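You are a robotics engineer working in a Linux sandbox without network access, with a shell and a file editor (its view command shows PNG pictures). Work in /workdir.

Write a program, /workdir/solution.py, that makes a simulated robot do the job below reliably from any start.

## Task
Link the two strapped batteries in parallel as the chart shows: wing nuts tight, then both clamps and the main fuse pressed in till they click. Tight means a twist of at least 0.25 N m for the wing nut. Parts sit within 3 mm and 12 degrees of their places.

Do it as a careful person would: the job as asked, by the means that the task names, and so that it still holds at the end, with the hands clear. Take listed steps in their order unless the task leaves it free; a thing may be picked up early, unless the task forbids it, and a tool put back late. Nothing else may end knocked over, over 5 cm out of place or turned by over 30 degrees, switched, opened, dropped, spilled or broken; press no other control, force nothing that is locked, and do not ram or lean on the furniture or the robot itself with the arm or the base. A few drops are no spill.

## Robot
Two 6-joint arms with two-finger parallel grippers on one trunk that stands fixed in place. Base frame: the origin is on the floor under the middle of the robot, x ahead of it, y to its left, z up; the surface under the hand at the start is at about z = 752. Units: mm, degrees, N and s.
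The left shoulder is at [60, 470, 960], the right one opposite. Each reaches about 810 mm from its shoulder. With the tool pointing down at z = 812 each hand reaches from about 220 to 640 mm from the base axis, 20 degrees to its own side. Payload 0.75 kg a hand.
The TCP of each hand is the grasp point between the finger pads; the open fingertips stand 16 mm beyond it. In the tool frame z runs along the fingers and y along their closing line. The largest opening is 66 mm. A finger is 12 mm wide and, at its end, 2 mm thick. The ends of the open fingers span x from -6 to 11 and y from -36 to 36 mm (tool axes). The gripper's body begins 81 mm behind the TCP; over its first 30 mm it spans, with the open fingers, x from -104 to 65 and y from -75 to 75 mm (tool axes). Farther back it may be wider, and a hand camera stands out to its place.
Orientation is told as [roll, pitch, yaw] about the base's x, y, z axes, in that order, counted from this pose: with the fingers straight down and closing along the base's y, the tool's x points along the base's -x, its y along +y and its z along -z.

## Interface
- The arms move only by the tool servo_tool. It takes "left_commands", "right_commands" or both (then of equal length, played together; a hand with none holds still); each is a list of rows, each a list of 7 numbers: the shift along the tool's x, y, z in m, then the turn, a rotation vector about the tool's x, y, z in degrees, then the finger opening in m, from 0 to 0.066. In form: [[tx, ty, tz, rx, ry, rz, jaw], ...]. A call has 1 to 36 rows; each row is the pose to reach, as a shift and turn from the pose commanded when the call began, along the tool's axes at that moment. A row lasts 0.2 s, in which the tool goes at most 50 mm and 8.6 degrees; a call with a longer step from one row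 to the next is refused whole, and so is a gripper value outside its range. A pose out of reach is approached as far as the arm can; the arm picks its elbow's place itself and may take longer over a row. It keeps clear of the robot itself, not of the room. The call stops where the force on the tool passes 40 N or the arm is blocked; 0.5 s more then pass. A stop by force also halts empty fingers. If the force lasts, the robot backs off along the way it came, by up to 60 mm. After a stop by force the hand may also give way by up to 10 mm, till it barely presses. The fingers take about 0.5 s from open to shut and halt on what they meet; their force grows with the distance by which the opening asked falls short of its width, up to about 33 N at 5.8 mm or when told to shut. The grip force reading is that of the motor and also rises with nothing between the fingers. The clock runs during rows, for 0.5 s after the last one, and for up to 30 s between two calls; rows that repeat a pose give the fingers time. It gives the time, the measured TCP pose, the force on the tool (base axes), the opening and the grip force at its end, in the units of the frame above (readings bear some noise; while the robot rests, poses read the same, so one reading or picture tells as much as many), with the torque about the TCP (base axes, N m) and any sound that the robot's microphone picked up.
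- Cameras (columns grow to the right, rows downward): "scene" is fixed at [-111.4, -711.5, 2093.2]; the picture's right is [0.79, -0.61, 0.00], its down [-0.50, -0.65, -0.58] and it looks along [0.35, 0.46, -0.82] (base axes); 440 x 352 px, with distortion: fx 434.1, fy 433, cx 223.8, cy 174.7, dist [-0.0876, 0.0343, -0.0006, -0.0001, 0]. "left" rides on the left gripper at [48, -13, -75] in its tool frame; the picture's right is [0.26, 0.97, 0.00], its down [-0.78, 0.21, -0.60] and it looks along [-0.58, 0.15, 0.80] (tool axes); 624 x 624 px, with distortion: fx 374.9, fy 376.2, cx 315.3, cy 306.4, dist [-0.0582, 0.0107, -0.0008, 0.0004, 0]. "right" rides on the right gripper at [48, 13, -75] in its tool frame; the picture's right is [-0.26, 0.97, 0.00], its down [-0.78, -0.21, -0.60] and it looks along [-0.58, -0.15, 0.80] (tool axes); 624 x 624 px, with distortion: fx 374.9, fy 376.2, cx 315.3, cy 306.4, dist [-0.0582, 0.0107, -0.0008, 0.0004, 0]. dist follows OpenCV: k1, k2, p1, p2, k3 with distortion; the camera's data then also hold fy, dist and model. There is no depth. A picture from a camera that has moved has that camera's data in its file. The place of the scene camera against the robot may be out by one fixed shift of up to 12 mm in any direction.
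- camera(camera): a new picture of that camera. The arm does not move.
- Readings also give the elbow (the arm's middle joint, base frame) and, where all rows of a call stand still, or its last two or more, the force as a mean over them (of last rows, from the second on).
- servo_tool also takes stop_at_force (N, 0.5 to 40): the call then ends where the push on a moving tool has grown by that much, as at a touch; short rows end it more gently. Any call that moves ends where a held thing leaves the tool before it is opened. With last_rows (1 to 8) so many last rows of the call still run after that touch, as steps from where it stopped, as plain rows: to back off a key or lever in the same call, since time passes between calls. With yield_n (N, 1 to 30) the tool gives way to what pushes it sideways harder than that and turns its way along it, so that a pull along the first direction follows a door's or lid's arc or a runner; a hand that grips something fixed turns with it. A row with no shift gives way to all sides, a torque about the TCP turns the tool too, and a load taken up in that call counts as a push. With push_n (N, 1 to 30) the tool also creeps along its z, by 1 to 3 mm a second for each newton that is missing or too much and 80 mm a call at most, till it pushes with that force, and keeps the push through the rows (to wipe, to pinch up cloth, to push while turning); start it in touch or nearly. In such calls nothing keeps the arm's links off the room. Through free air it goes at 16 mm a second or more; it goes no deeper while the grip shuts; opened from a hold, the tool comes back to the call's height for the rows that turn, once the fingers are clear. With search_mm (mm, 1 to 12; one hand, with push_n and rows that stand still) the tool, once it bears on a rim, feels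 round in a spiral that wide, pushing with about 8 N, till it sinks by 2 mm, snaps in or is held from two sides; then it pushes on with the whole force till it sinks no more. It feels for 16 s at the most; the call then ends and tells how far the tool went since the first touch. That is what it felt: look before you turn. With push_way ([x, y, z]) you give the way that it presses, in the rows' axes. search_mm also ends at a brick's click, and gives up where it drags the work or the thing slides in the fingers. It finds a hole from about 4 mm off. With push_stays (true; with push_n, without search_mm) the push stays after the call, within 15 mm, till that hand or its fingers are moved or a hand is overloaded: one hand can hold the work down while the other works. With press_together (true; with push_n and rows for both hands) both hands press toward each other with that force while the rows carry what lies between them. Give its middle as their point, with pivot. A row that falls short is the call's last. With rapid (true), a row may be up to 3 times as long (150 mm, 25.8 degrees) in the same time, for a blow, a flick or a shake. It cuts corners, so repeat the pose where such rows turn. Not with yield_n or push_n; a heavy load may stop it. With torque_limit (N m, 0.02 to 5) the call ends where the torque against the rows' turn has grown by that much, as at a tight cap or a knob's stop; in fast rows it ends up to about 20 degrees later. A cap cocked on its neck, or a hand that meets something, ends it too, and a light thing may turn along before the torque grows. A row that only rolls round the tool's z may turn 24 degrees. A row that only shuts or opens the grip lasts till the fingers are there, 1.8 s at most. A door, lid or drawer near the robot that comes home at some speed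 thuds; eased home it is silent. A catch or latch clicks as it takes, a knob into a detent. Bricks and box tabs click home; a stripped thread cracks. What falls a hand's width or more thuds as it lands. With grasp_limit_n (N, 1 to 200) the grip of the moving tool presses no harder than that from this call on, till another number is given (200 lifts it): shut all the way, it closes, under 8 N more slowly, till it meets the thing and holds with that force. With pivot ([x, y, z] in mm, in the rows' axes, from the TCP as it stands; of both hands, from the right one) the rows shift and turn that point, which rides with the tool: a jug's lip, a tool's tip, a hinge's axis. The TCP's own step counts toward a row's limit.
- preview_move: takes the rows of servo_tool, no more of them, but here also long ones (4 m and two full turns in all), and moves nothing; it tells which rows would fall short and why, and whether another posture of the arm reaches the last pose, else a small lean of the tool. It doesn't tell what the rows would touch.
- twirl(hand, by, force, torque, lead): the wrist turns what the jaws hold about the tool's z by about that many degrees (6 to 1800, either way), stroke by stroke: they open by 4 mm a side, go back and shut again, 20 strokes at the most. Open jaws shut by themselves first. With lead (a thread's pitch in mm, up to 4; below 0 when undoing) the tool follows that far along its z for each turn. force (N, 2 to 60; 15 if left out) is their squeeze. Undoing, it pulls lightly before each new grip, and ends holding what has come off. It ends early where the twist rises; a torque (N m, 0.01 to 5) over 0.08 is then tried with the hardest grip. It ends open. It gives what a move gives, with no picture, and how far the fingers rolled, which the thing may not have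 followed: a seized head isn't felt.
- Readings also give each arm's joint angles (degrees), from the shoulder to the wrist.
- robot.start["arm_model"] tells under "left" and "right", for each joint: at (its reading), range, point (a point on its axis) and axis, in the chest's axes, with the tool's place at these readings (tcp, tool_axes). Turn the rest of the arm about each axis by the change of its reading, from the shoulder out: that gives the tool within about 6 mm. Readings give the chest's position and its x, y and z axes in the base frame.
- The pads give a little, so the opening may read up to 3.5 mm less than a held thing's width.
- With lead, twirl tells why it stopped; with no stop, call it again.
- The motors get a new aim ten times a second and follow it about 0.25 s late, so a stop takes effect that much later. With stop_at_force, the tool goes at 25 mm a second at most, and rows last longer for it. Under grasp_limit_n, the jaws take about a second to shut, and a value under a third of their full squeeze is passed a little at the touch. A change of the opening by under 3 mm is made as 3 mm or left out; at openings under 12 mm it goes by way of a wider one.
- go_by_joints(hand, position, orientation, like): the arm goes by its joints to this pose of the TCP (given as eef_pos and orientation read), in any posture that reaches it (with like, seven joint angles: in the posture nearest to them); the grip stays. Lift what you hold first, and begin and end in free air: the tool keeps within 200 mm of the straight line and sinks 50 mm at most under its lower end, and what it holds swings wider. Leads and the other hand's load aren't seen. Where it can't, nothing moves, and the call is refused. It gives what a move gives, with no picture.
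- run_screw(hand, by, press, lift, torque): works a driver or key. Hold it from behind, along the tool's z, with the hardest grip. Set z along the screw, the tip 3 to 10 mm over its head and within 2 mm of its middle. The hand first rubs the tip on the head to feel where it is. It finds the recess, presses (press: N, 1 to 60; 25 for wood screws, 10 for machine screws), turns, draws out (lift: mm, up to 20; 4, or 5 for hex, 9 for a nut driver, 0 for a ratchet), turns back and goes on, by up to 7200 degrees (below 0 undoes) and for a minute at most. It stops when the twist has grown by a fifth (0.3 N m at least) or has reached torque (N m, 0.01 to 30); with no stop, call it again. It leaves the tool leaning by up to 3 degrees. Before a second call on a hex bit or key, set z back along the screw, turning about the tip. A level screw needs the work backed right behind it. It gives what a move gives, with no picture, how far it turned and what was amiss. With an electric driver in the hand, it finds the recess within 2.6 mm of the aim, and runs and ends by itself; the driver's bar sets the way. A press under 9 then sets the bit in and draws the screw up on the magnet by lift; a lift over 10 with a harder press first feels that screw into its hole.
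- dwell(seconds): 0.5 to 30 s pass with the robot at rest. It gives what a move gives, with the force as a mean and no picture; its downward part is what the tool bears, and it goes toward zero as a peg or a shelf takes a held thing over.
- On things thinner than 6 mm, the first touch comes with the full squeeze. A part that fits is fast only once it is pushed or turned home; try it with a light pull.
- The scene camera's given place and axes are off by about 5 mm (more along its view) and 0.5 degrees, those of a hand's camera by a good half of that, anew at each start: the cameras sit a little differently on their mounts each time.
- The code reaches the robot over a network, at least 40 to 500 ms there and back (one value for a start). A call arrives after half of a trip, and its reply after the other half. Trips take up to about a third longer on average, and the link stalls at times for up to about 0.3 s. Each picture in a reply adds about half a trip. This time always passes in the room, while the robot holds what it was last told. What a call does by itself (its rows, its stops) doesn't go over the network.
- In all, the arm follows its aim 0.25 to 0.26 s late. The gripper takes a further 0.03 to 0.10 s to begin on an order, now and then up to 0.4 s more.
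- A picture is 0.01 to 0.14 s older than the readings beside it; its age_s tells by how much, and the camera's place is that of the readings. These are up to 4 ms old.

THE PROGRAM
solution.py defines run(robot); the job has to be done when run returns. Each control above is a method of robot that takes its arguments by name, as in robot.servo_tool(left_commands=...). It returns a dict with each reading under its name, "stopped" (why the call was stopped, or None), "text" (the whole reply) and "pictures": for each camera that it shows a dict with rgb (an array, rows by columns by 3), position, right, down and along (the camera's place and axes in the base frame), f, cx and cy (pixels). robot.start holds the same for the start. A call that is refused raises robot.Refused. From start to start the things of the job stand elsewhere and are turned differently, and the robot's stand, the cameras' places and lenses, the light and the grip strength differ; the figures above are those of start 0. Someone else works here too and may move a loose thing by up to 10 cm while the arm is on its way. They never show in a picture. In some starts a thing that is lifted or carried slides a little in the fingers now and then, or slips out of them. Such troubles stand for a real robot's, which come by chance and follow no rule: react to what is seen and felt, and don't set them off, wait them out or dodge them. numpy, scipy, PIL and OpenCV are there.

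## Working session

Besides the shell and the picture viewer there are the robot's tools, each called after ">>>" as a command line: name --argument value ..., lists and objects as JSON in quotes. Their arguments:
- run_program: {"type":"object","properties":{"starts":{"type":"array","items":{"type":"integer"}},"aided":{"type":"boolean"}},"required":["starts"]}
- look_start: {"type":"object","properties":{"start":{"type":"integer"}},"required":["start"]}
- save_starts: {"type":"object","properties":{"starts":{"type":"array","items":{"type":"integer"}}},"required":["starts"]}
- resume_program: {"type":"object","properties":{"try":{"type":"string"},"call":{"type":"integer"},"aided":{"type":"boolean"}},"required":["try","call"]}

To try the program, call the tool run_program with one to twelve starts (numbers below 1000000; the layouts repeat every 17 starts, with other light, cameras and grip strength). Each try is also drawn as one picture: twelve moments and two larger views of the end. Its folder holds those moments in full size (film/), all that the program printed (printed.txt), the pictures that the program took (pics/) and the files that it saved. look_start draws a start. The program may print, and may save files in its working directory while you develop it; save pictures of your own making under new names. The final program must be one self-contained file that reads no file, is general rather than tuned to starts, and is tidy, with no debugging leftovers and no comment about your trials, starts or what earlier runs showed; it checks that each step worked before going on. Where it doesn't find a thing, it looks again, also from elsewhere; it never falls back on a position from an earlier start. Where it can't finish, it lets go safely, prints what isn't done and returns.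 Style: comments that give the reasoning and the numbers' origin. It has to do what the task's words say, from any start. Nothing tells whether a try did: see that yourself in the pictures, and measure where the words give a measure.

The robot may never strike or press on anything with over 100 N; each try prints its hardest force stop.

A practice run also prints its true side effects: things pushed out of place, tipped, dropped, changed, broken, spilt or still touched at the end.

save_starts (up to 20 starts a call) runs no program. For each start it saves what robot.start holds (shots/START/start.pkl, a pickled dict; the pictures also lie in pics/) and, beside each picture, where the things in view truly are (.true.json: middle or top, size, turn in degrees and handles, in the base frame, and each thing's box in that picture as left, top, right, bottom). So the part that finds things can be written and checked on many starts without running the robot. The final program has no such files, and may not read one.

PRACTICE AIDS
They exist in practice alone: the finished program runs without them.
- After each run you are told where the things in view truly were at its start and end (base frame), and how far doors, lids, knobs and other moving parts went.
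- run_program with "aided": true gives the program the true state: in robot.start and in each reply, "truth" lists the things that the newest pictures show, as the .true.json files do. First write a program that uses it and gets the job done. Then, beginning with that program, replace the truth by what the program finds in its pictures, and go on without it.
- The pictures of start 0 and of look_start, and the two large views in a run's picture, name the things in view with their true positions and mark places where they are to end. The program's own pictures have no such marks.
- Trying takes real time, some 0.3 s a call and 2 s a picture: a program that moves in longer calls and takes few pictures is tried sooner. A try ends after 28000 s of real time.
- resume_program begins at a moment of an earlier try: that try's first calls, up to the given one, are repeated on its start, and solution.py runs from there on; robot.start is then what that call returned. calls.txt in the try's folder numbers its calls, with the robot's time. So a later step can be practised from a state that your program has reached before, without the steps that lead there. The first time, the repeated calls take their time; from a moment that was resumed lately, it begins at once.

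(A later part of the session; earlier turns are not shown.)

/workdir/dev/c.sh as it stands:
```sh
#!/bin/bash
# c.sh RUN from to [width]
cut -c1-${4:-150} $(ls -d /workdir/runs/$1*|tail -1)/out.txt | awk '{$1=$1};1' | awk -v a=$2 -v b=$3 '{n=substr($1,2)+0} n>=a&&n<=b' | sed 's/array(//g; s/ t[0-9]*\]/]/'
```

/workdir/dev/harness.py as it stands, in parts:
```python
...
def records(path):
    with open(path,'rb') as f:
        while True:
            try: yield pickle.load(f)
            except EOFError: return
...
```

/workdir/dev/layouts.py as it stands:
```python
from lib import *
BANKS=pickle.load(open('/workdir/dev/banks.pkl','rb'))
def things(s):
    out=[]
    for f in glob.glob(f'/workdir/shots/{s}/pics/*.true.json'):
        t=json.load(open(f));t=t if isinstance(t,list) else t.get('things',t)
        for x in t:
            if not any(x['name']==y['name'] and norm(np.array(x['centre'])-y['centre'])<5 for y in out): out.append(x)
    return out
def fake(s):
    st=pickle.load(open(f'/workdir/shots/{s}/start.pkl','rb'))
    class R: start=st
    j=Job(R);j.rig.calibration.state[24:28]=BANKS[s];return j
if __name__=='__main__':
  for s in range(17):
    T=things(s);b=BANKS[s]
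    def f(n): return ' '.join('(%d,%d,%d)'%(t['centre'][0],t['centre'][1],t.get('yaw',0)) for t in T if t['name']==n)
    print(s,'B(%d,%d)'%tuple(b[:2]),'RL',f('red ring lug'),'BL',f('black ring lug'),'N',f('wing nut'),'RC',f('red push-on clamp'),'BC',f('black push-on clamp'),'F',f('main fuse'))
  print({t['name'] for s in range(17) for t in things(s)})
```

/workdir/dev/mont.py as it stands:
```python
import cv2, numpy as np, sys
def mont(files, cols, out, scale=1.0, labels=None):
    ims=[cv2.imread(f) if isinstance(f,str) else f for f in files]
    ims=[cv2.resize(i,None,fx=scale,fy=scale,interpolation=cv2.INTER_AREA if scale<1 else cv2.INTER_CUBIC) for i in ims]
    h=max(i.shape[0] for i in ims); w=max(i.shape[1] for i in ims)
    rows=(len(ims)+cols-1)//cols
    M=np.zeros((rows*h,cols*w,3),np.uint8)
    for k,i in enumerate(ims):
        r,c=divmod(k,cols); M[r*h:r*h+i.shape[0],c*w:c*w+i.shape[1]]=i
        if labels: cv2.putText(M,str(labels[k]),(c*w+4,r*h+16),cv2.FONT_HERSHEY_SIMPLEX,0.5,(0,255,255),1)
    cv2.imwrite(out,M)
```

```bash
cd /workdir; cat dev/harness.py dev/all.py dev/t11.py dev/tl.py; cd dev; python layouts.py; cd ..; cp -r src dev/src_050
```

```text
import builtins,time,traceback,copyreg,io
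from lib import *
import lib
class Proxy:
    def __init__(s,robot,n):
        s.strict=False;s._r=robot;s.n=n;s.start=robot.start;s.Refused=robot.Refused;s.log=[];s.job=None;s.truth=robot.start.get('truth');s.rec('start',None,robot.start)
    def rec(s,name,args,rep):
        r={k:v for k,v in rep.items() if k!='pictures'}
        r['pictures']={c:{k:v for k,v in p.items() if k!='rgb'} for c,p in rep.get('pictures',{}).items()}
        for c,p in rep.get('pictures',{}).items(): cv2.imwrite(f'im_{s.n:03d}_{c}.png',p['rgb'][...,::-1])
        s.log.append((s.n,name,args,r));s.truth=rep.get('truth') or s.truth
        with open('log2.pkl','ab') as f: pickle.dump(s.log[-1],f)
    def save(s):
        if s.job is None: return
        class Pk(pickle.Pickler):
            def persistent_id(p,o):
                if o is s: return 'robot'
                if isinstance(o,Picture) or (isinstance(o,np.ndarray) and o.size>50000): return 'none'
        with open('states.pkl','ab') as f:
            b=io.BytesIO();Pk(b).dump(s.job);pickle.dump((s.n,b.getvalue()),f)
    def __getattr__(s,name):
        def f(**a):
            s.save()
            try: rep=getattr(s._r,name)(**a)
            except s.Refused as e: print('REFUSED',name,e);raise
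            s.n+=1;s.rec(name,a,rep)
            extra=[l for l in rep['text'].split('\n') if not l.startswith(('left_','right_','time','chest','left joints','right joints','taken','stops so far'))]
            if extra: print('  <',name,' | '.join(extra))
            if s.strict and name=='servo_tool' and (rep.get('stopped') and not ('stop_at_force' in a or 'torque_limit' in a or 'search_mm' in a) or 'out of reach' in rep['text']): raise RuntimeError('strict')
            return rep
        return f
    def things(s,name): return [t for t in s.truth if t['name']==name]
def records(path):
    with open(path,'rb') as f:
        while True:
            try: yield pickle.load(f)
            except EOFError: return
def loadstate(run,call,robot=None):
    class Up(pickle.Unpickler):
        def persistent_load(p,i): return robot if i=='robot' else None
    return Up(io.BytesIO([b for n,b in records(run+'/states.pkl') if n==call][-1])).load()
def launch(robot,main,run=None,call=0):
    out=open('out.txt','w');P=builtins.print;t0=time.time()
    r=Proxy(robot,call)
    def pr(*a,**k): P(f'[{r.n} t{r.job.rig.reply["time"] if r.job else 0:.0f}]',*a,file=out,flush=True)
    builtins.print=pr
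    try:
        r.job=loadstate('/workdir/runs/'+run,call,r) if run else Job(r)
        r.job.__class__=Job
        main(r.job,r)
    except Exception: P(traceback.format_exc(),file=out,flush=True);P('EXCEPTION')
    finally: r.save();pr('real',round(time.time()-t0));builtins.print=P
def views(run,calls=None):
    """rebuild Views of a run from its saved states"""
    run=sorted(glob.glob(f'/workdir/runs/{run}*'))[0];St=dict(records(run+'/states.pkl'))
    class Up(pickle.Unpickler):
        def persistent_load(p,i): return None
    for n,name,a,r in records(run+'/log2.pkl'):
        if name=='camera' and a['camera']!='scene' and (calls is None or n in calls):
            job=Up(io.BytesIO(St[n-1])).load();h=a['camera'];arm=getattr(job.rig,h)
            v=View({**r['pictures'][h],'rgb':cv2.imread(f'{run}/im_{n:03d}_{h}.png')[...,::-1]},job.rig.calibration,h,arm.joints,arm.opening)
            v.n=n;v.job=job;v.truth=r.get('truth');v.opening=arm.opening;yield v
def main(job,r): job.do()
from harness import *
run=sorted(glob.glob(f'/workdir/runs/{sys.argv[1]}*'))[0];h=sys.argv[2]
S=set()
for x in sys.argv[3:]: S|=set(range(int(x.split('-')[0]),int(x.split('-')[-1])+1))
for n,name,a,r in records(run+'/log2.pkl'):
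    if n in S and name!='camera':
        rows=a.get(h+'_commands');l=np.array(rows[-1]) if rows else None
        print(n,name[:5],{k:v for k,v in a.items() if k not in(h+'_commands','push_way')},'' if l is None else (len(rows),(read_pose(r,h)[:3,:3]@l[:3]*1000).round(1).tolist(),round(l[6]*1000)),r[h+'_eef_pos'],r[h+'_contact_force'],r[h+'_gripper_width'],r['stopped'] or '')
# tl.py RUN NAME calls : truth of things over calls
from harness import *
run=sorted(glob.glob(f'/workdir/runs/{sys.argv[1]}*'))[0];nm=sys.argv[2]
S=set()
for x in sys.argv[3:]: S|=set(range(int(x.split('-')[0]),int(x.split('-')[-1])+1))
for n,name,a,r in records(run+'/log2.pkl'):
    if n in S and name=='camera' and r.get('truth'):
        print(n,a['camera'][0],[(*[int(v) for v in t['centre']],t.get('yaw'),t.get('tilt')) for t in r['truth'] if nm in t['name']])
0 B(418,73) RL (266,-259,-95) (331,-409,141) BL (315,541,-69) (296,379,55) N (365,-215,-33) (363,-319,14) (411,356,-22) (363,401,5) RC (630,-429,174) BC (607,566,5) F (583,501,-3)
1 B(471,22) RL (307,-295,-101) (355,-451,135) BL (295,517,-57) (308,354,67) N (542,-240,10) (416,-371,12) (437,287,-30) (450,444,-19) RC (644,-511,-173) BC  F (636,436,1)
2 B(453,-74) RL (364,-407,-104) (404,-566,132) BL (324,412,-53) (350,251,71) N (431,-415,30) (289,-345,38) (482,190,-2) (409,189,-13) RC (634,-577,-180) BC (620,457,-8) F (568,318,-5)
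3 B(473,-78) RL (303,-359,-119) (299,-522,116) BL (354,440,-64) (349,277,60) N (435,-404,-18) (482,-343,18) (402,182,-1) (317,214,18) RC (674,-619,-176) BC (648,418,3) F (608,357,4)
4 B(508,59) RL (371,-254,-123) (357,-417,113) BL (352,489,-61) (354,325,63) N (472,-232,-17) (533,-205,19) (462,331,15) (433,444,-8) RC (708,-445,-174) BC (702,568,5) F (626,444,3)
5 B(424,63) RL (274,-265,-111) (293,-427,125) BL (296,502,-71) (272,341,53) N (396,-261,7) (449,-179,-19) (343,395,19) (381,432,0) RC (601,-466,-178) BC (583,578,1) F (584,501,-2)
6 B(423,71) RL (298,-217,-125) (277,-379,111) BL (313,536,-81) (260,381,43) N (478,-213,28) (377,-204,51) (352,398,-22) (495,429,25) RC (653,-460,173) BC (585,598,-8) F (575,496,11)
7 B(419,71) RL (271,-277,-107) (302,-438,129) BL (258,510,-53) (282,349,71) N (353,-237,-18) (341,-288,-15) (340,327,-13) (486,455,15) RC (620,-440,178) BC (621,562,1) F (566,501,3)
8 B(462,119) RL (321,-178,-128) (294,-339,108) BL (321,599,-68) (305,437,56) N (492,-154,-34) (350,-274,39) (392,384,-20) (455,451,27) RC (652,-398,-178) BC (643,611,6) F (626,544,-6)
9 B(414,68) RL (283,-250,-123) (269,-413,113) BL (273,515,-67) (260,352,57) N (346,-251,5) (464,-189,-18) (371,344,14) (419,396,-8) RC (607,-436,-176) BC (597,587,-3) F (560,477,4)
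10 B(456,108) RL (366,-228,-102) (410,-386,134) BL (319,562,-49) (354,402,75) N (310,-131,24) (518,-154,48) (453,360,18) (426,440,-4) RC (666,-359,-172) BC (623,625,3) F (553,397,15)
11 B(468,-83) RL (316,-365,-113) (331,-527,123) BL (391,412,-86) (326,262,39) N (436,-362,-28) (532,-468,22) (290,196,-27) (348,169,45) RC (676,-544,174) BC (619,450,6) F (608,349,1)
12 B(470,22) RL (298,-245,-109) (324,-406,127) BL (324,440,-58) (336,277,66) N (529,-317,6) (490,-239,-19) (433,329,26) (533,439,-20) RC (677,-481,-175) BC (616,487,-2) F (564,285,5)
13 B(472,19) RL (296,-269,-120) (291,-432,116) BL (362,480,-77) (321,322,47) N (524,-259,31) (547,-357,3) (390,362,-6) (466,295,-19) RC (646,-478,-179) BC (651,551,0) F (656,441,5)
14 B(465,101) RL (332,-189,-106) (366,-349,130) BL (311,579,-52) (340,418,72) N (389,-151,22) (450,-172,13) (480,425,22) RC (686,-364,174) BC (606,629,-6) F 
15 B(522,71) RL (384,-225,-115) (393,-388,121) BL (349,504,-43) (403,350,81) N (491,-220,-6) (481,-293,47) (603,326,10) (480,374,47) RC (723,-402,-174) BC  F (654,485,-31)
16 B(402,-21) RL (290,-340,-120) (284,-503,115) BL (337,461,-77) (294,304,47) N (379,-304,-31) (295,-418,30) (428,278,-14) (397,334,-5) RC (621,-500,180) BC  F (588,402,28)
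{'red ring lug', 'black ring lug', 'black link', 'red push-on clamp', 'red link', 'black feed', 'main fuse', 'fuse rest', 'black push-on clamp', 'wing nut'}
```

```bash
cd /workdir; grep -n '==\|Trouble' runs/050_start38/out.txt | cut -c1-140; dev/c.sh 050_start38 125 330 170 | grep -v '\] \.' | head -90
```

```text
1:[0 t0] == finding the batteries
8:[51 t73] == the red link
26:[118 t171] == the black link
51:[188 t264] Trouble with the black link: the black lug did not stay on its stud.
52:[191 t271] == the black link
78:[268 t417] Trouble with the black link: the black lug was not picked up.
79:[271 t424] == the black link
103:[329 t512] Trouble with the black link: the free black lug was not picked up.
104:[332 t518] == the black link
126:[384 t596] Trouble with the black link: the free black lug was not picked up.
[127] take 0.69 81.07 [-0.07 0.01 0.18 0.14 -0.01 -0. ]
[131] at grasp [-0.97 -2.77 0.04 -0.62 0.02 -0.47] [ -33.3 31.2 135.8 66.7 49.6 -156.4] [0.5 0. 2.8]
[135] held 0.76 59 [-0.92 -3.2 -0.6 2.36 -0.01 -3.21] 10.7
[145] ring [-0.93 0.56 23.23] [ 0.02 -5.32 -0.13] [ 19.1 48.9 44.8 40.8 55.8 -69.3] 579.51
[149] ring [ 1.09 -0.11 9.23] [-0.12 -4.36 -0.88] [ 19.1 50. 45.4 41.5 54.5 -70.3] 578.42
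[154] ring left 0.55 64.88 [-0.31 0.49 1.93] 0.0
[158] second -4.3 0.56 61.8 [-20.06 3.6 -3.38 -1.95 2.56 -6.44]
[162] take 0.65 74.95 [ 0.86 1.7 -0.55 -0.58 0.97 0.44]
[163] at grasp [ 0.37 0.52 2.28 0.33 -0.4 0.18] [ 35. 54.9 37.3 18.9 38.7 -27.1] [-0.1 1.4 1.4]
[167] held 0.51 45 [-1.83 -0.3 -0. -0.63 7.66 0.92] 10.7
[170] held 0.64 31 [-2.48 0.5 -1.2 2.05 7.35 -1.13] 10.7
[170] near 0.21 12 [-0.23 -0.9 -3.53]
[170] near 0.5 15 [-2.74 -2.35 -4.19]
[170] ring [-3.13 2.05 22.54] [-7.41 -7.97 -2.07] [ 30.7 53.1 44.4 51.8 28.4 -72.4] 580.88
[176] held 0.56 28 [-0.19 -0.6 0.38 1.11 -0.56 0.02] 10.7
[176] near 0.19 5 [-0.92 0.13 -2. ]
[176] near 0.15 6 [-1.77 -1.22 -3.17]
[176] ring [-2.54 -0.74 8.83] [ 0.59 -10.84 -0.76] [ 28.8 53.7 49.3 80.2 28.1 -99.7] 573.05
[183] near 0.16 6 [-0.8 -0.02 -2.24]
[183] near 0.16 6 [-2.11 3.14 -2.37]
[183] ring [-0.74 -0.82 8.95] [ 0.41 -11.38 0.7 ] [ 28.6 54.6 47.2 77. 29.5 -96.3] 576.6
[188] ring left 0.31 34.9 [ 3.41 -2.56 1.86] 0.0
[188] Trouble with the black link: the black lug did not stay on its stud.
[191] == the black link
[194] second -4.3 0.45 52.63 [-13.52 -0.19 1.99 1.52 3.72 4.14]
[197] second -20 0.45 53.72 [ 33.75 -14.31 12.92 0.02 3.25 -6.87]
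[200] second 8 0.49 58.11 [30.67 0.75 0.57 2.01 3.44 -6.3 ]
[204] second -4.3 0.7 68.22 [28.83 -4.4 -4.09 0.02 9.02 10.34]
[208] scan black lug [(0.46, [630., 679.])), (0.27, [554., 535.])), (0.16, [614., 376.]))]
[211] scan black lug [(0.28, [613., 549.])), (0.28, [544., 399.])), (0.24, [574., 383.]))]
[214] scan black lug [(0.28, [517., 465.])), (0.26, [649., 574.])), (0.19, [583., 381.]))]
[217] scan black lug [(0.44, [627., 581.])), (0.29, [692., 341.])), (0.23, [651., 380.]))]
[220] scan black lug [(0.21, [625., 575.])), (0.21, [609., 372.])), (0.19, [678., 441.]))]
[223] scan black lug [(0.31, [634., 373.])), (0.25, [549., 530.])), (0.23, [647., 472.]))]
[226] scan black lug [(0.28, [612., -44.])), (0.18, [678., 30.])), (0.14, [682., 46.]))]
[229] scan black lug [(0.09, [671., 79.])), (0.09, [667., -36.])), (-0.01, [679., 199.]))]
[232] scan black lug [(0.17, [682., -79.])), (0.17, [681., -20.])), (0.14, [645., 33.]))]
[235] scan black lug [(0.21, [670., -18.])), (0.2, [670., 153.])), (-0.09, [679., 142.]))]
[238] again black lug 0.26 31 [ -7.1 -11.3 3.6 0.1 -0.6 -6.5]
[241] scan black lug [(0.21, [521., 477.])), (0.17, [550., 530.])), (0.16, [579., 383.]))]
[244] scan black lug [(0.29, [282., 254.])), (0.26, [649., 375.])), (0.26, [542., 402.]))]
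[247] scan black lug [(0.39, [608., 755.])), (0.25, [647., 573.])), (0.2, [524., 434.]))]
[250] scan black lug [(0.32, [691., 340.])), (0.2, [625., 573.])), (0.15, [568., 547.]))]
[253] scan black lug [(0.42, [671., 424.])), (0.25, [643., 374.])), (0.23, [549., 397.]))]
[256] scan black lug [(0.28, [541., 401.])), (0.27, [644., 380.])), (0.21, [554., 535.]))]
[259] scan black lug [(0.35, [681., 43.])), (0.31, [613., -45.])), (0.31, [682., 67.]))]
[262] scan black lug [(0.15, [662., 83.])), (0.09, [672., 145.])), (0.08, [680., 188.]))]
[265] scan black lug [(0.34, [612., -37.])), (0.18, [676., -17.])), (0.14, [672., 22.]))]
[268] scan black lug [(0.01, [667., 160.])), (-0.04, [672., 53.])), (-0.2, [683., 60.]))]
[268] Trouble with the black link: the black lug was not picked up.
[271] == the black link
[274] second -4.3 0.46 54.17 [-13.87 0.28 2.01 2.15 3.91 4.2 ]
[277] second -20 0.46 54.59 [ 31.4 -17. 13.22 -1.7 5.17 -8.56]
[280] second 8 0.51 59.53 [25.31 6.23 0.2 1.4 0.45 -3.86]
[284] second -4.3 0.71 59.93 [29.37 -3.95 -4.53 0.16 8.69 10.38]
[288] take 0.85 33.92 [ 2.08 -2.36 -2.23 -0.49 0.22 3.13]
[291] at grasp [-26.03 -13.3 3.01 0.58 -0.81 -0.06] [ 28.4 64.2 20.2 36.8 53.6 -58.2] [-3.7 -2.1 4.5]
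[291] not taken 29.6
[293] not risen [ 0.33 -2.05 -10.51 -1.16 0.96 -0.37] [8.6 5. 1.1]
[294] not risen [-0.63 -1.16 -7. -0.59 0.84 -0.12] [ 9.3 4.4 -0.5]
[298] second -4.3 0.72 60.85 [29.42 -4.14 -4.59 0.08 8.62 10.44]
[302] take 0.73 27.68 [ 1.67 -2.5 -2.34 -0.15 0.11 2.92]
[305] at grasp [-21.88 -15.47 2.64 0.69 -0.38 -0.39] [ 28. 66.5 15.8 36.4 55.3 -56.5] [-0.1 -2.5 7.1]
[305] not taken 29.6
[307] not risen [-0.71 -1.28 -9.02 -0.71 0.74 0.08] [8.8 3.9 0.3]
[308] not risen [-0.02 -1.77 -6.43 -0.63 0.55 0.03] [ 0.1 0.7 -2.3]
[312] second -4.3 0.44 51.86 [29.07 4.21 3.16 -3.47 4.53 21.7 ]
[315] second -20 0.36 41.82 [ 37.49 -13.71 14.72 -1.73 5.52 8.54]
[318] second 8 0.6 65.53 [-14.04 -7.21 -4.06 -1.2 8.6 -1.69]
[322] take 0.86 36.04 [ 1.41 -1.95 -2.58 -0.5 0.21 2.37]
[325] at grasp [-24.12 -12.94 2.76 0.6 -0.2 -0.51] [ 28.5 64.5 19.5 35.8 53.8 -56.4] [-4.7 -1.1 5.9]
[325] not taken 29.2
[327] not risen [ 1.96 -2.78 -15.31 -1.55 1.44 -0.6 ] [9. 4.9 0. ]
[328] not risen [ 1.32 -2.33 -13.55 -1.32 1.03 -0.34] [8.2 4.7 0.2]
[329] Trouble with the black link: the free black lug was not picked up.
```

```bash
cd /workdir; for s in 36 50 46; do grep -n '== the black clamp\|== the fuse\|Trouble' runs/050_start$s/out.txt | cut -c1-140; done; a=$(grep '== the black clamp' runs/050_start36/out.txt | head -1 | sed 's/\[\([0-9]*\).*/\1/'); dev/c.sh 050_start36 $a $((a+75)) 170 | grep -v 'scan'
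```

```text
135:[876 t1173] == the black clamp
141:[898 t1201] Trouble with the black clamp: the black clamp would not go onto its seat.
145:[910 t1220] == the black clamp
160:[960 t1282] == the fuse
173:[1007 t1344] Trouble with the fuse: the right arm fell short of a pose.
177:[1018 t1364] == the fuse
137:[880 t1207] == the black clamp
143:[904 t1237] Trouble with the black clamp: the black clamp would not go onto its seat.
145:[916 t1257] == the black clamp
160:[972 t1326] == the fuse
160:[903 t1566] == the black clamp
182:[955 t1650] == the fuse
189:[973 t1692] Trouble with the fuse: the left arm was stopped: stopped in row 3 (left hand): the force on the tool passed its limit at 40 
191:[977 t1699] == the fuse
[876] == the black clamp
[882] again black clamp 0.92 83 [ 0. -0.5 1.9 0. -1.1 -0.2]
[885] take 0.89 80.83 [ 0.13 0.34 0.21 0.24 -0.77 0.26]
[886] at grasp [-0.35 1.7 1.16 0.22 -0.27 0.22] [ 7.2 41.5 92.5 -46.7 19.5 76.9] [-2.2 -0.5 1.7]
[894] held 0.69 54 [ -3.19 0.04 2.48 -0.6 -10.38 -2.72] 30.3
[898] Trouble with the black clamp: the black clamp would not go onto its seat.
[899] not risen [ -2.12 -0.99 -13.59 1.27 1.64 -0.59] [ 7.4 -5.1 0.2]
[900] not risen [-0.8 -0.94 -6.72 0.33 0.53 0.06] [ 6.9 -6.2 0.4]
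[908] not risen [-0.47 -1.47 -6.92 0.02 0.92 0.09] [ 4.6 -1.2 -2.6]
[910] == the black clamp
[913] left at black clamp 0.15 11.58 [ -5.23 2.05 -5.36 0.26 -7.86 -19.31]
[919] again black clamp 0.91 84 [ 0.6 -0.2 1.8 0.3 -1.2 -0.3]
[922] take 0.89 81.28 [-0.16 -0.01 -0.14 0.26 -0.86 0.29]
[925] at grasp [-0.17 0.45 -0.62 -0.36 0.39 -0.29] [ 6.9 42.2 91.2 -43.5 19.8 73.6] [-3.5 -0.1 0.4]
[933] held 0.69 55 [-2.29 -0.03 2.27 -0.31 -6.71 -3.2 ] 30.3
[940] held 0.64 50 [-2.46 0.43 0.56 -1.59 -7.08 -0.59] 30.3
[940] lowered black clamp {} [ 0.44 -0.12 5.4 ] [-6.08 -4.54 1.42] [ 2.4 -0.4 5.3]
[941] press 16 [ 5.3 -1.9 15.3] [531.55 25.63 954.94] 30.3
[948] < servo_tool heard: snap
[948] press 23 [ 4.4 -4.4 22. ] [532.84 25.72 952.75] 30.3
```

```bash
cd /workdir/dev; python t11.py 050_start36 left 889-900 | cut -c1-200; python t11.py 050_start50 left 897-905 | cut -c1-200;  python t11.py 050_start46 left 930-950 968-974| cut -c1-200; cd ..; dev/c.sh 050_start46 903 977 170 | grep -v scan; python dev/show.py 050_start46 950 -s >/dev/null 2>&1; cat dev/show.py | head -30
```

```text
889 dwell {'seconds': 0.5}  [625.1, 446.4, 793.5] [3.5, 0.2, -3.3] 30.7 
891 servo {} (33, [-439.8, 3.8, 185.9], 0) [537.6, 27.3, 1000.8] [-6.0, 5.3, -1.6] 30.3 
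892 servo {} (2, [2.3, -6.0, -16.9], 0) [540.9, 22.5, 985.5] [-6.3, 5.4, -2.4] 30.3 
893 dwell {'seconds': 0.5}  [541.0, 22.2, 985.8] [-6.4, 5.9, -2.5] 30.3 
895 servo {} (2, [-6.5, 6.6, -10.7], 0) [539.9, 25.5, 992.8] [1.1, 1.0, 7.9] 30.3 
896 servo {} (1, [0.0, 0.0, 0.0], 0) [537.0, 27.1, 975.5] [-1.6, 3.8, 0.4] 30.3 
897 servo {} (1, [-2.4, -1.5, -2.9], 0) [536.2, 26.7, 973.7] [-0.5, 3.3, 5.9] 30.3 
898 servo {} (1, [-1.5, -0.5, -3.1], 0) [535.9, 26.7, 973.6] [-0.8, 2.8, 1.7] 30.3 
899 servo {} (5, [-21.4, 31.2, 34.1], 0) [506.1, 49.7, 984.7] [7.4, -5.1, 0.2] 30.3 
900 servo {} (1, [1.4, 1.2, 3.3], 0) [507.4, 49.9, 991.8] [6.9, -6.2, 0.4] 30.3 
897 servo {} (32, [-422.6, 84.2, 186.5], 0) [492.6, 69.5, 1005.6] [-6.5, 5.5, -4.1] 30.6 
898 servo {} (2, [-1.2, -0.8, -19.4], 0) [495.2, 68.3, 982.4] [7.2, -3.4, 3.9] 30.6 
899 dwell {'seconds': 0.5}  [495.2, 68.3, 982.4] [7.0, -4.2, 3.9] 30.6 
901 servo {} (2, [-7.7, 10.1, -8.6], 0) [492.4, 79.0, 1000.0] [-1.2, 4.1, 12.8] 30.9 
902 servo {} (1, [-1.0, -1.1, 0.1], 0) [488.4, 81.0, 988.3] [-5.9, 8.1, 6.8] 30.6 
903 servo {} (1, [-2.9, -1.9, -2.4], 0) [485.8, 81.6, 970.0] [-10.3, 12.7, 1.9] 30.6 
904 servo {} (1, [-2.6, -1.5, -2.5], 0) [480.9, 77.4, 970.6] [-14.4, 14.7, 4.9] 30.6 
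905 servo {} (5, [-30.1, 27.3, 31.3], 0) [448.2, 96.8, 988.3] [8.6, -7.3, 1.2] 30.6 
931 servo {'push_n': 8, 'search_mm': 5} (10, [-0.0, 0.0, -0.0], 0) [545.5, 123.5, 953.7] [5.2, -3.9, 6.2] 30.5 stopped in row 10 (left hand): it sank and bears again, or is held from two sides; the co
932 dwell {'seconds': 0.5}  [545.8, 123.6, 953.8] [6.8, -3.6, 5.3] 30.5 
934 servo {} (1, [3.9, 1.2, 0.6], 0) [545.8, 123.9, 955.6] [-5.2, 3.4, -1.2] 30.5 
935 servo {} (1, [-2.1, 0.4, -0.4], 0) [545.9, 123.7, 953.6] [3.5, -3.0, 5.5] 30.5 
936 servo {} (1, [0.6, -1.7, 0.4], 0) [546.0, 123.6, 954.0] [-2.8, 2.0, 0.0] 30.5 
937 servo {} (1, [-0.9, 0.6, -0.3], 0) [545.9, 123.6, 954.1] [-3.8, 1.8, -1.0] 30.5 
938 servo {} (1, [-2.4, -1.1, -0.3], 0) [545.5, 124.0, 953.7] [6.8, -4.0, 4.8] 30.5 
939 servo {} (1, [3.4, 0.3, 0.6], 0) [545.5, 123.7, 955.4] [-5.4, 4.0, 0.1] 30.5 
940 servo {'push_n': 16} (10, [0.0, 0.0, 0.0], 0) [545.3, 123.3, 952.1] [2.0, -0.6, 15.6] 30.5 
941 servo {'push_n': 23} (10, [0.0, -0.0, 0.0], 0) [544.9, 123.5, 950.3] [2.2, -1.8, 23.0] 30.5 
942 servo {} (1, [3.6, -4.0, 14.0], 0) [545.9, 122.9, 950.3] [-6.5, 4.0, 13.0] 30.8 
943 servo {} (1, [-1.5, -1.7, 7.0], 0) [546.0, 122.8, 950.3] [-6.9, 4.3, 9.1] 30.8 
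944 servo {} (1, [-2.1, -1.1, 4.6], 0) [545.8, 122.8, 950.4] [-3.5, 3.6, 5.0] 30.8 
945 servo {} (1, [0.8, 2.3, 2.5], 0) [545.7, 122.8, 950.4] [-2.0, 2.0, 2.9] 30.8 
946 servo {} (1, [0.4, 1.2, 1.4], 0) [545.7, 122.8, 950.4] [1.5, -1.3, 3.9] 30.5 
947 servo {} (1, [0.7, -1.3, 2.5], 0) [545.9, 122.7, 950.5] [-4.4, 2.7, 1.0] 30.8 
948 servo {} (1, [-0.0, 0.0, -0.0], 45) [544.3, 123.8, 948.4] [-0.4, 0.1, 1.0] 44.5 
949 servo {} (4, [-21.7, 19.2, 27.6], 45) [537.8, 132.0, 947.9] [-1.8, 1.8, -4.0] 44.0 stopped in row 4 (left hand): the force on the tool passed its limit at 40 N (the readings are from after the sto
950 servo {} (3, [-18.5, 4.7, 30.1], 45) [537.9, 133.5, 948.8] [0.6, 0.0, -2.1] 44.5 stopped in row 3 (left hand): the force on the tool passed its limit at 40 N (the readings are from after the stop)
969 servo {} (32, [-234.6, 0.5, -80.7], 36) [553.9, 293.5, 837.5] [-7.9, 2.3, -0.7] 36.0 
970 dwell {'seconds': 0.5}  [554.4, 293.3, 837.4] [-8.1, 2.8, 0.1] 36.0 
972 servo {} (35, [1.6, 8.1, -2.4], 36) [560.9, 282.7, 852.1] [-3.1, 3.7, 15.2] 35.8 
973 servo {} (3, [16.1, 4.2, -37.0], 36) [571.2, 281.2, 851.7] [-1.2, 0.0, 0.6] 35.8 stopped in row 3 (left hand): the force on the tool passed its limit at 40 N (the readings are from after the stop)
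974 servo {} (1, [-0.0, 0.0, -0.0], 50) [572.2, 285.0, 851.5] [2.2, 0.8, -0.8] 49.5 
[903] == the black clamp
[909] again black clamp 0.89 82 [ 1.3 1. 0.8 -0.5 -0.7 -0.1]
[912] take 0.88 81.16 [ 0.03 0.22 -0.45 -0.29 -0.64 0.04]
[915] at grasp [ 0.7 0.2 0.37 -0.3 -0.19 0.21] [ 0.4 43.9 83.7 -11. 29.6 19.4] [0.5 0.1 1.1]
[923] held 0.81 65 [ -4.74 0.12 3.26 -0.01 -13.05 -1.54] 30.5
[930] lowered black clamp {} [-3.82 2.64 18.12] [-3.18 -1.37 0.45] [3.8 0.3 6.7]
[931] < servo_tool left hand out of reach, approached as far as the arm can: row 10 (row 10: the arm is stretched; short by 0.0 mm and 0.0 degrees) | the left too
[933] lowered black clamp {'search_mm': 5} [ 0.75 -0.17 3.96] [-4.31 -2.38 0.35] [ 6.8 -3.6 5.3]
[940] press 16 [ 2. -0.6 15.6] [549.09 123.86 955.23] 30.5
[941] < servo_tool heard: snap
[941] press 23 [ 2.2 -1.8 23. ] [548.66 124.17 953.51] 30.5
[947] eased [-4.4 2.7 1. ] [549.7 123.26 953.6 ]
[949] < servo_tool stopped in row 4 (left hand): the force on the tool passed its limit at 40 N (the readings are from after the stop); the commanded pose is now
[949] not risen [ 15.16 -7.24 -25.54 -0.26 -0.65 0.99] [-1.8 1.8 -4. ]
[950] < servo_tool stopped in row 3 (left hand): the force on the tool passed its limit at 40 N (the readings are from after the stop); the commanded pose is now
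[950] not risen [ 15.22 -5.73 -24.63 -0.59 -1.02 1.06] [ 0.6 0. -2.1]
[951] < servo_tool stopped in row 3 (left hand): the force on the tool passed its limit at 40 N (the readings are from after the stop); the commanded pose is now
[951] not risen [ 14.9 -5.03 -24.34 -0.67 -1.14 1.19] [ 1.8 -0.9 -1.4]
[952] < servo_tool stopped in row 3 (left hand): the force on the tool passed its limit at 40 N (the readings are from after the stop); the commanded pose is now
[952] not risen [ 13.98 -3.5 -16.3 -1.19 -1.56 1.26] [ 0.7 -0.5 2.3]
[954] seated black clamp 0.79 [-0.53 0.39 -0.65 -0. 0.76 0.12]
[955] == the fuse
[961] again fuse holder 0.71 157 [-0.7 -1.9 1.7 0.1 0. 0.2]
[971] again fuse 0.82 92 [ 0.7 0.9 3.8 0.1 -1. 0.6]
[973] < servo_tool stopped in row 3 (left hand): the force on the tool passed its limit at 40 N (the readings are from after the stop); the commanded pose is now
[973] Trouble with the fuse: the left arm was stopped: stopped in row 3 (left hand): the force on the tool passed its limit at 40 N (the readings are from after the
[975] not risen [ -1.61 10.61 -10.26 0.79 1.04 0.51] [-2.2 2.9 -4.6]
[977] == the fuse
# show.py RUN [calls...] [-c u,v,half] [-s scale] [-n cols]
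import sys,glob,cv2,numpy as np; sys.path.insert(0,'/workdir/dev')
from mont import mont
a=sys.argv[1:];o={}
while len(a)>2 and a[-2] in('-c','-s','-n'): o[a[-2]]=a[-1];a=a[:-2]
run=sorted(glob.glob('/workdir/runs/*'))[-1] if a[0]=='last' else glob.glob(f'/workdir/runs/{a[0]}*')[0]
F=sorted(glob.glob(run+'/im_*.png'),key=lambda f:int(f.split('im_')[1].split('_')[0]))
num=lambda f:int(f.split('im_')[1].split('_')[0])
if a[1:]:
    S=set()
    for x in a[1:]: S|=set(range(int(x.split('-')[0]),int(x.split('-')[-1])+1))
    F=[f for f in F if num(f) in S]
ims=[]
for f in F:
    im=cv2.imread(f);im=(255*(im/255.)**.75).astype(np.uint8)
    if 'scene' not in f:
        im=cv2.rotate(im,cv2.ROTATE_180)
        if '-c' in o: u,v,h=map(int,o['-c'].split(','));im=im[max(0,v-h):v+h,max(0,u-h):u+h]
    ims.append(im)
mont(ims,int(o.get('-n',min(4,len(ims)))),'/workdir/view/a.png',float(o.get('-s',.6)),[f.split('im_')[1][:-4] for f in F])
```

```bash
cd /workdir; python dev/show.py 050_start50 891-945 -s 0.55 -n 4; ls runs/050_start50/film; cp view/a.png view/b.png;  python dev/show.py 050_start46 920-978 -s 0.55 -n 4
```

```text
00_0s.png
01_54s.png
02_90s.png
03_145s.png
04_235s.png
05_326s.png
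06_505s.png
07_656s.png
08_810s.png
09_1002s.png
10_1175s.png
11_1418s.png
```

View /workdir/view/b.png

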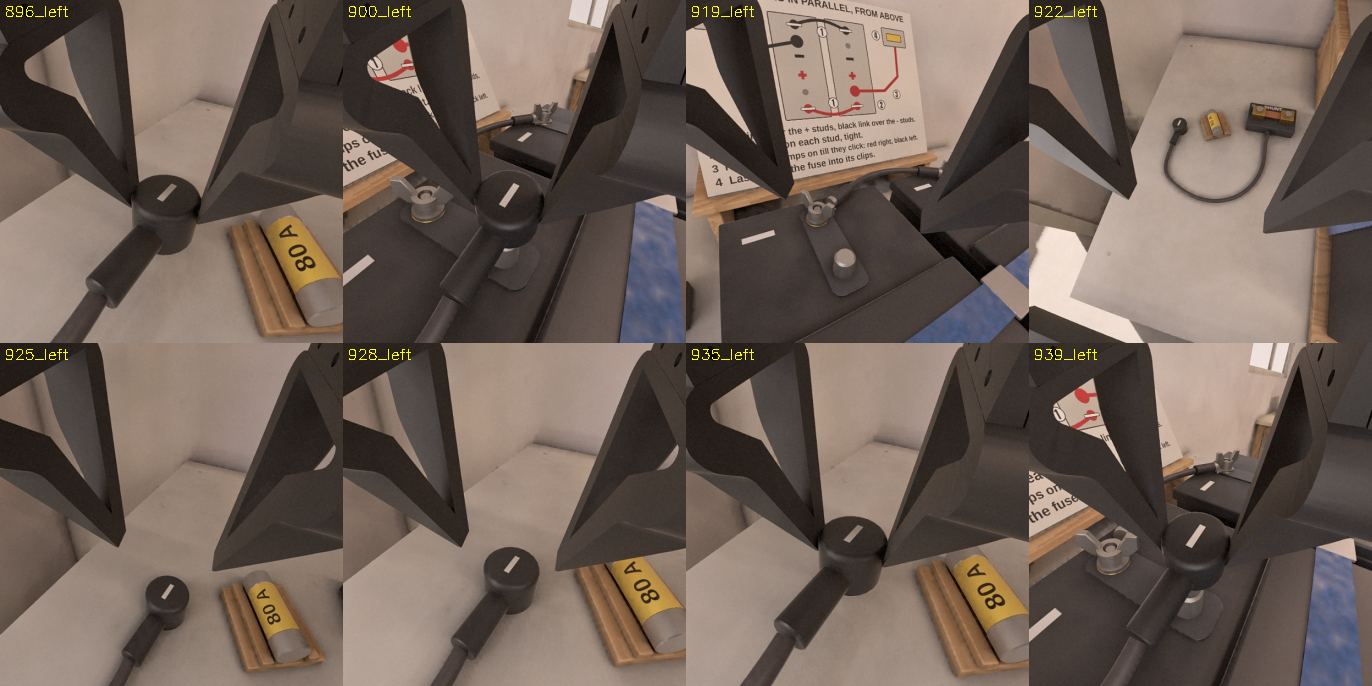

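View /workdir/view/a.png

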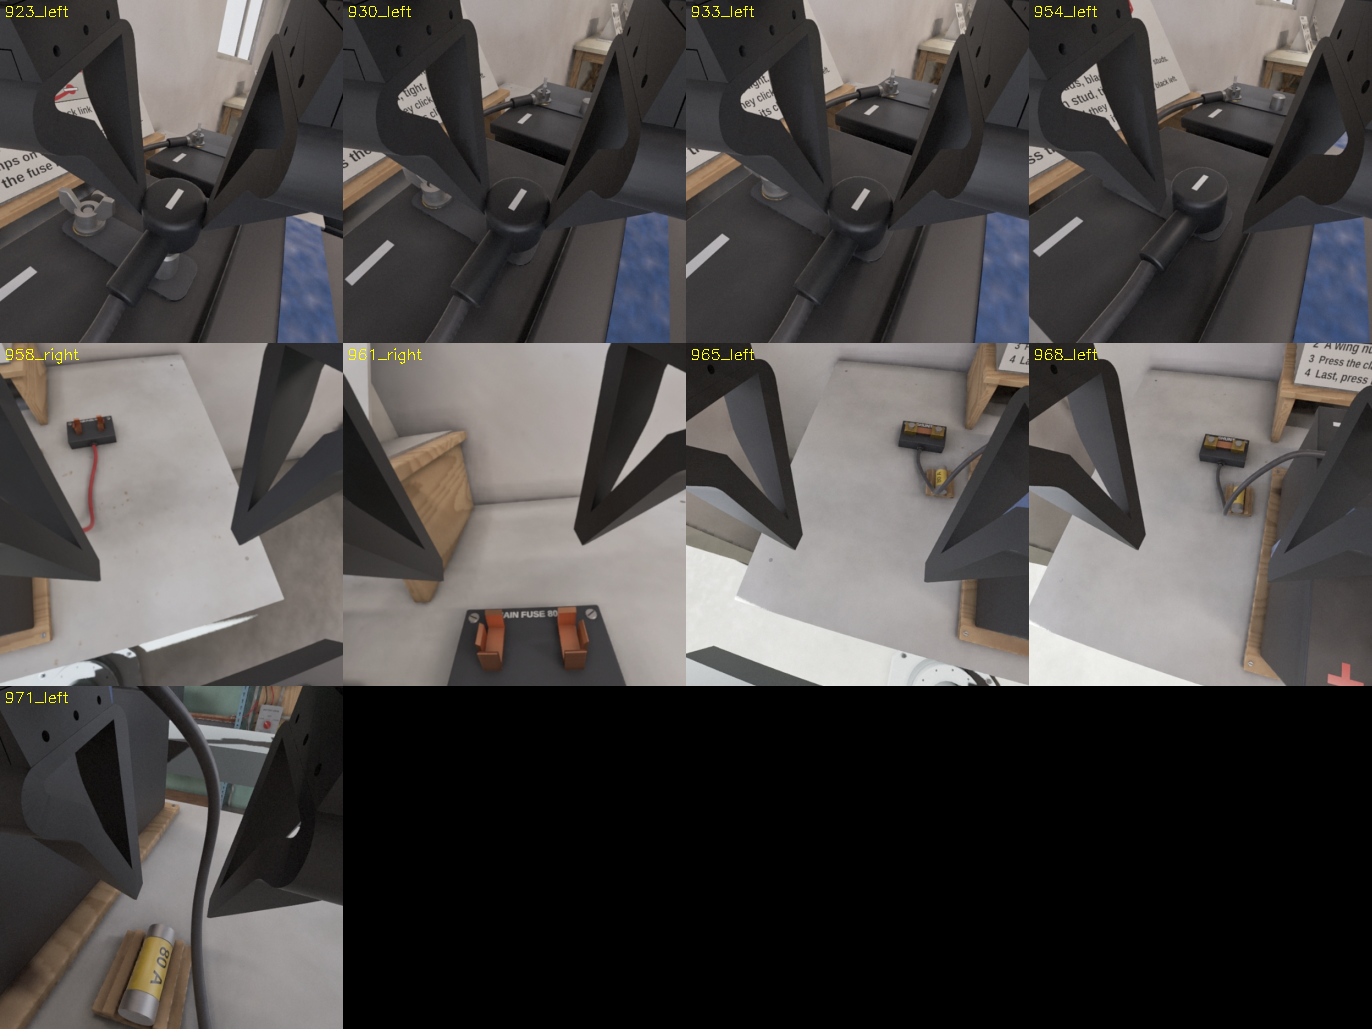

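```bash
cd /workdir; dev/c.sh 050_start36 985 1050 200 | grep -v scan; cd dev; python - <<'E'
from harness import *
run=glob.glob('/workdir/runs/050_start36')[0]
for n,name,a,r in records(run+'/log2.pkl'):
    if 1000<=n<=1010 and name=='servo_tool': print(n,len(a.get('right_commands',[])),r['right_eef_pos'],r['right_orientation'],r['right_joint angles'])
print(FULL_REACH,JOINT_HIGH,JOINT_LOW)
E
sed -n 95,124p ../src/p4*; grep -n "def backward" -A32 ../src/p1*
```

```text
[992] laid [ 2.92 0.82 -0.73 0.4 0.77 0.2 ] [ 2.3 -2.6 1.2]
[998] again fuse 0.8 91 [ 3.1 1. -0.5 -0.8 0. -0. ]
[1001] take 0.82 90.56 [-0.02 0.16 0.81 -0.72 0. -0.04]
[1002] at grasp [ 1.43 -0.47 1.37 0.28 0.15 -0.07] [ 54.9 38.2 55.3 -0.6 81. -36.1] [-0.5 -0.4 1.3]
[1006] seat [ -0. -15. 0.]
[1007] < servo_tool right hand out of reach, approached as far as the arm can: row 18 (row 18: joint 6 at its end (1 is at the shoulder); short by 17.0 mm and 6.0 degrees)
[1007] Trouble with the fuse: the right arm fell short of a pose.
[1008] < servo_tool right hand out of reach, approached as far as the arm can: row 3 (row 3: joint 6 at its end (1 is at the shoulder); short by 10.0 mm and 1.0 degrees)
[1008] not risen [ -2.19 -3.28 -10.38 -0.7 0.08 -0.58] [-3.7 -1.4 -3.1]
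[1009] < servo_tool right hand out of reach, approached as far as the arm can: row 1 (row 1: joint 6 at its end (1 is at the shoulder); short by 5.0 mm and 1.0 degrees)
[1018] == the fuse
[1024] again fuse holder 0.74 168 [-2.8 -1.7 3.7 -0.3 -0.2 -0.1]
[1027] left at fuse 0.27 26.01 [-6.4 -3.36 16.14 5.45 0.18 4.25]
1002 5 [378.7, -20.3, 941.9] [-3.8, -4.2, 91.2] [54.9, 38.2, 0.0, 55.3, -0.6, 81.0, -36.1]
1003 1 [378.7, -19.8, 941.3] [-4.1, -4.1, 91.3] [55.0, 38.2, 0.0, 55.4, -0.9, 80.8, -36.1]
1004 3 [377.4, -21.4, 959.4] [-3.6, -3.7, 90.8] [55.0, 38.1, 0.0, 52.1, -0.8, 84.7, -35.7]
1007 33 [547.0, -262.4, 1007.2] [13.6, 5.6, -156.4] [28.3, 32.9, 0.0, 53.1, -14.0, 89.6, -175.1]
1008 3 [544.8, -265.8, 1021.9] [14.2, 5.3, -157.1] [28.3, 32.7, 0.0, 50.7, -14.6, 92.6, -175.2]
1009 1 [545.4, -265.3, 1026.9] [14.1, 5.8, -157.2] [28.4, 32.7, 0.0, 49.7, -14.6, 93.1, -175.2]
1010 33 [371.8, -16.1, 970.4] [-4.1, -4.8, 91.6] [55.7, 37.2, 0.0, 51.6, -0.5, 84.9, -35.8]
605.9411708155671 [175  70 178 175 126 175] [-175 -104    2 -175 -105 -175]
        """Poses at which the fingers' outline seems to fit."""
        guess, covariance = self.calibration.expect(self._finger_model)
        bare = self.unscreened()
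        return [bare.match(self.fingers, [shifted(guess, Z * depth)], 0.6 * covariance + FINGER_NOISE, 2).pose
                for depth in (-8, -4, 0, 4, 8)]

    def finger_match(self, guess):
        """The fingers' fit near a guess, and its worth. The cut-outs in them have edges too, which fit as
        well 7 mm farther off; but only the true outline has the light room beside it."""
        bare = self.unscreened()
        found = bare.refine(self.fingers, guess, guess, 4 * FINGER_NOISE, 2.5)
        _, _, pixels, normals, _ = bare.outline(self.fingers, found.pose)
        u, v = np.clip(np.rint(pixels + 4 * normals), 0, self.size - 1).astype(int).T
        return found, found.share * (self.channels[v, u, 0] ** 2).sum() / max(len(u), 1)

    def unscreened(self):
        bare = copy(self)
        bare.screens = []
        return bare

    def learn_fingers(self, found):
        """Takes the camera's seat from the fingers' outline."""
        self.calibration.learn(self._finger_model, found, FINGER_NOISE)

    def _bank_model(self, state):
        return inv(self._camera(state)) @ self.calibration.bank(state)

    def bank_match(self):
        guess, covariance = self.calibration.expect(self._bank_model)
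        return self.match(BATTERIES, [guess], covariance + 4 * carried(ARM_NOISE, guess[:3, 3]))
133:def backward(hand, tool, like=None):
134-    """The joints for a pose, elbow up; beyond the reach, those of the stretched arm.
135-    The wrist bends forward, unless the joints given as like show that it has turned over."""
136-    wrist = tool[:3, 3] - tool[:3, 2] * WRIST_TO_TCP - shoulder(hand)
137-    upper, crank, sense = norm(UPPER_ARM), np.arctan2(UPPER_ARM[0], UPPER_ARM[2]), -SIDE[hand]
138-    bend = np.arccos(np.clip((wrist @ wrist - upper ** 2 - FOREARM ** 2) / (2 * upper * FOREARM), -1, 1))
139-    swing = np.arctan2(wrist[1], wrist[0])
140-    lean = (np.arctan2(norm(wrist[:2]), wrist[2]) - crank
141-            - np.arctan2(FOREARM * np.sin(bend), upper + FOREARM * np.cos(bend)))
142-    rest = (_about_z(swing) @ _about_y(lean + bend + crank)).T @ tool[:3, :3]
143-    joints = np.degrees([sense * swing, lean, bend + crank, sense * np.arctan2(rest[1, 2], rest[0, 2]),
144-                         np.arccos(np.clip(rest[2, 2], -1, 1)), sense * np.arctan2(rest[2, 1], -rest[2, 0])])
145-    if like is not None and abs(wrap(joints[3] - like[3])) > 90:
146-        joints[3:] = wrap(joints[3] + 180), -joints[4], wrap(joints[5] + 180)
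147-    return joints
148-
149-
150-def aimed(place, yaw=0.0, tilt=0.0, lean=0.0, point=(0, 0, 0)):
151-    """A tool pose with a point of the tool at a place. The fingers point down and close across the
152-    heading yaw; tilt swings them out along that heading, and lean to its left."""
153-    rotation = turn(Z * yaw) @ turn(X * lean) @ turn(-Y * tilt) @ DOWN
154-    return pose(place - rotation @ point, rotation)
155-
156-
157-def levelled(frame):
158-    return upright(frame[:3, 3], heading(frame[:3, 0]))
```

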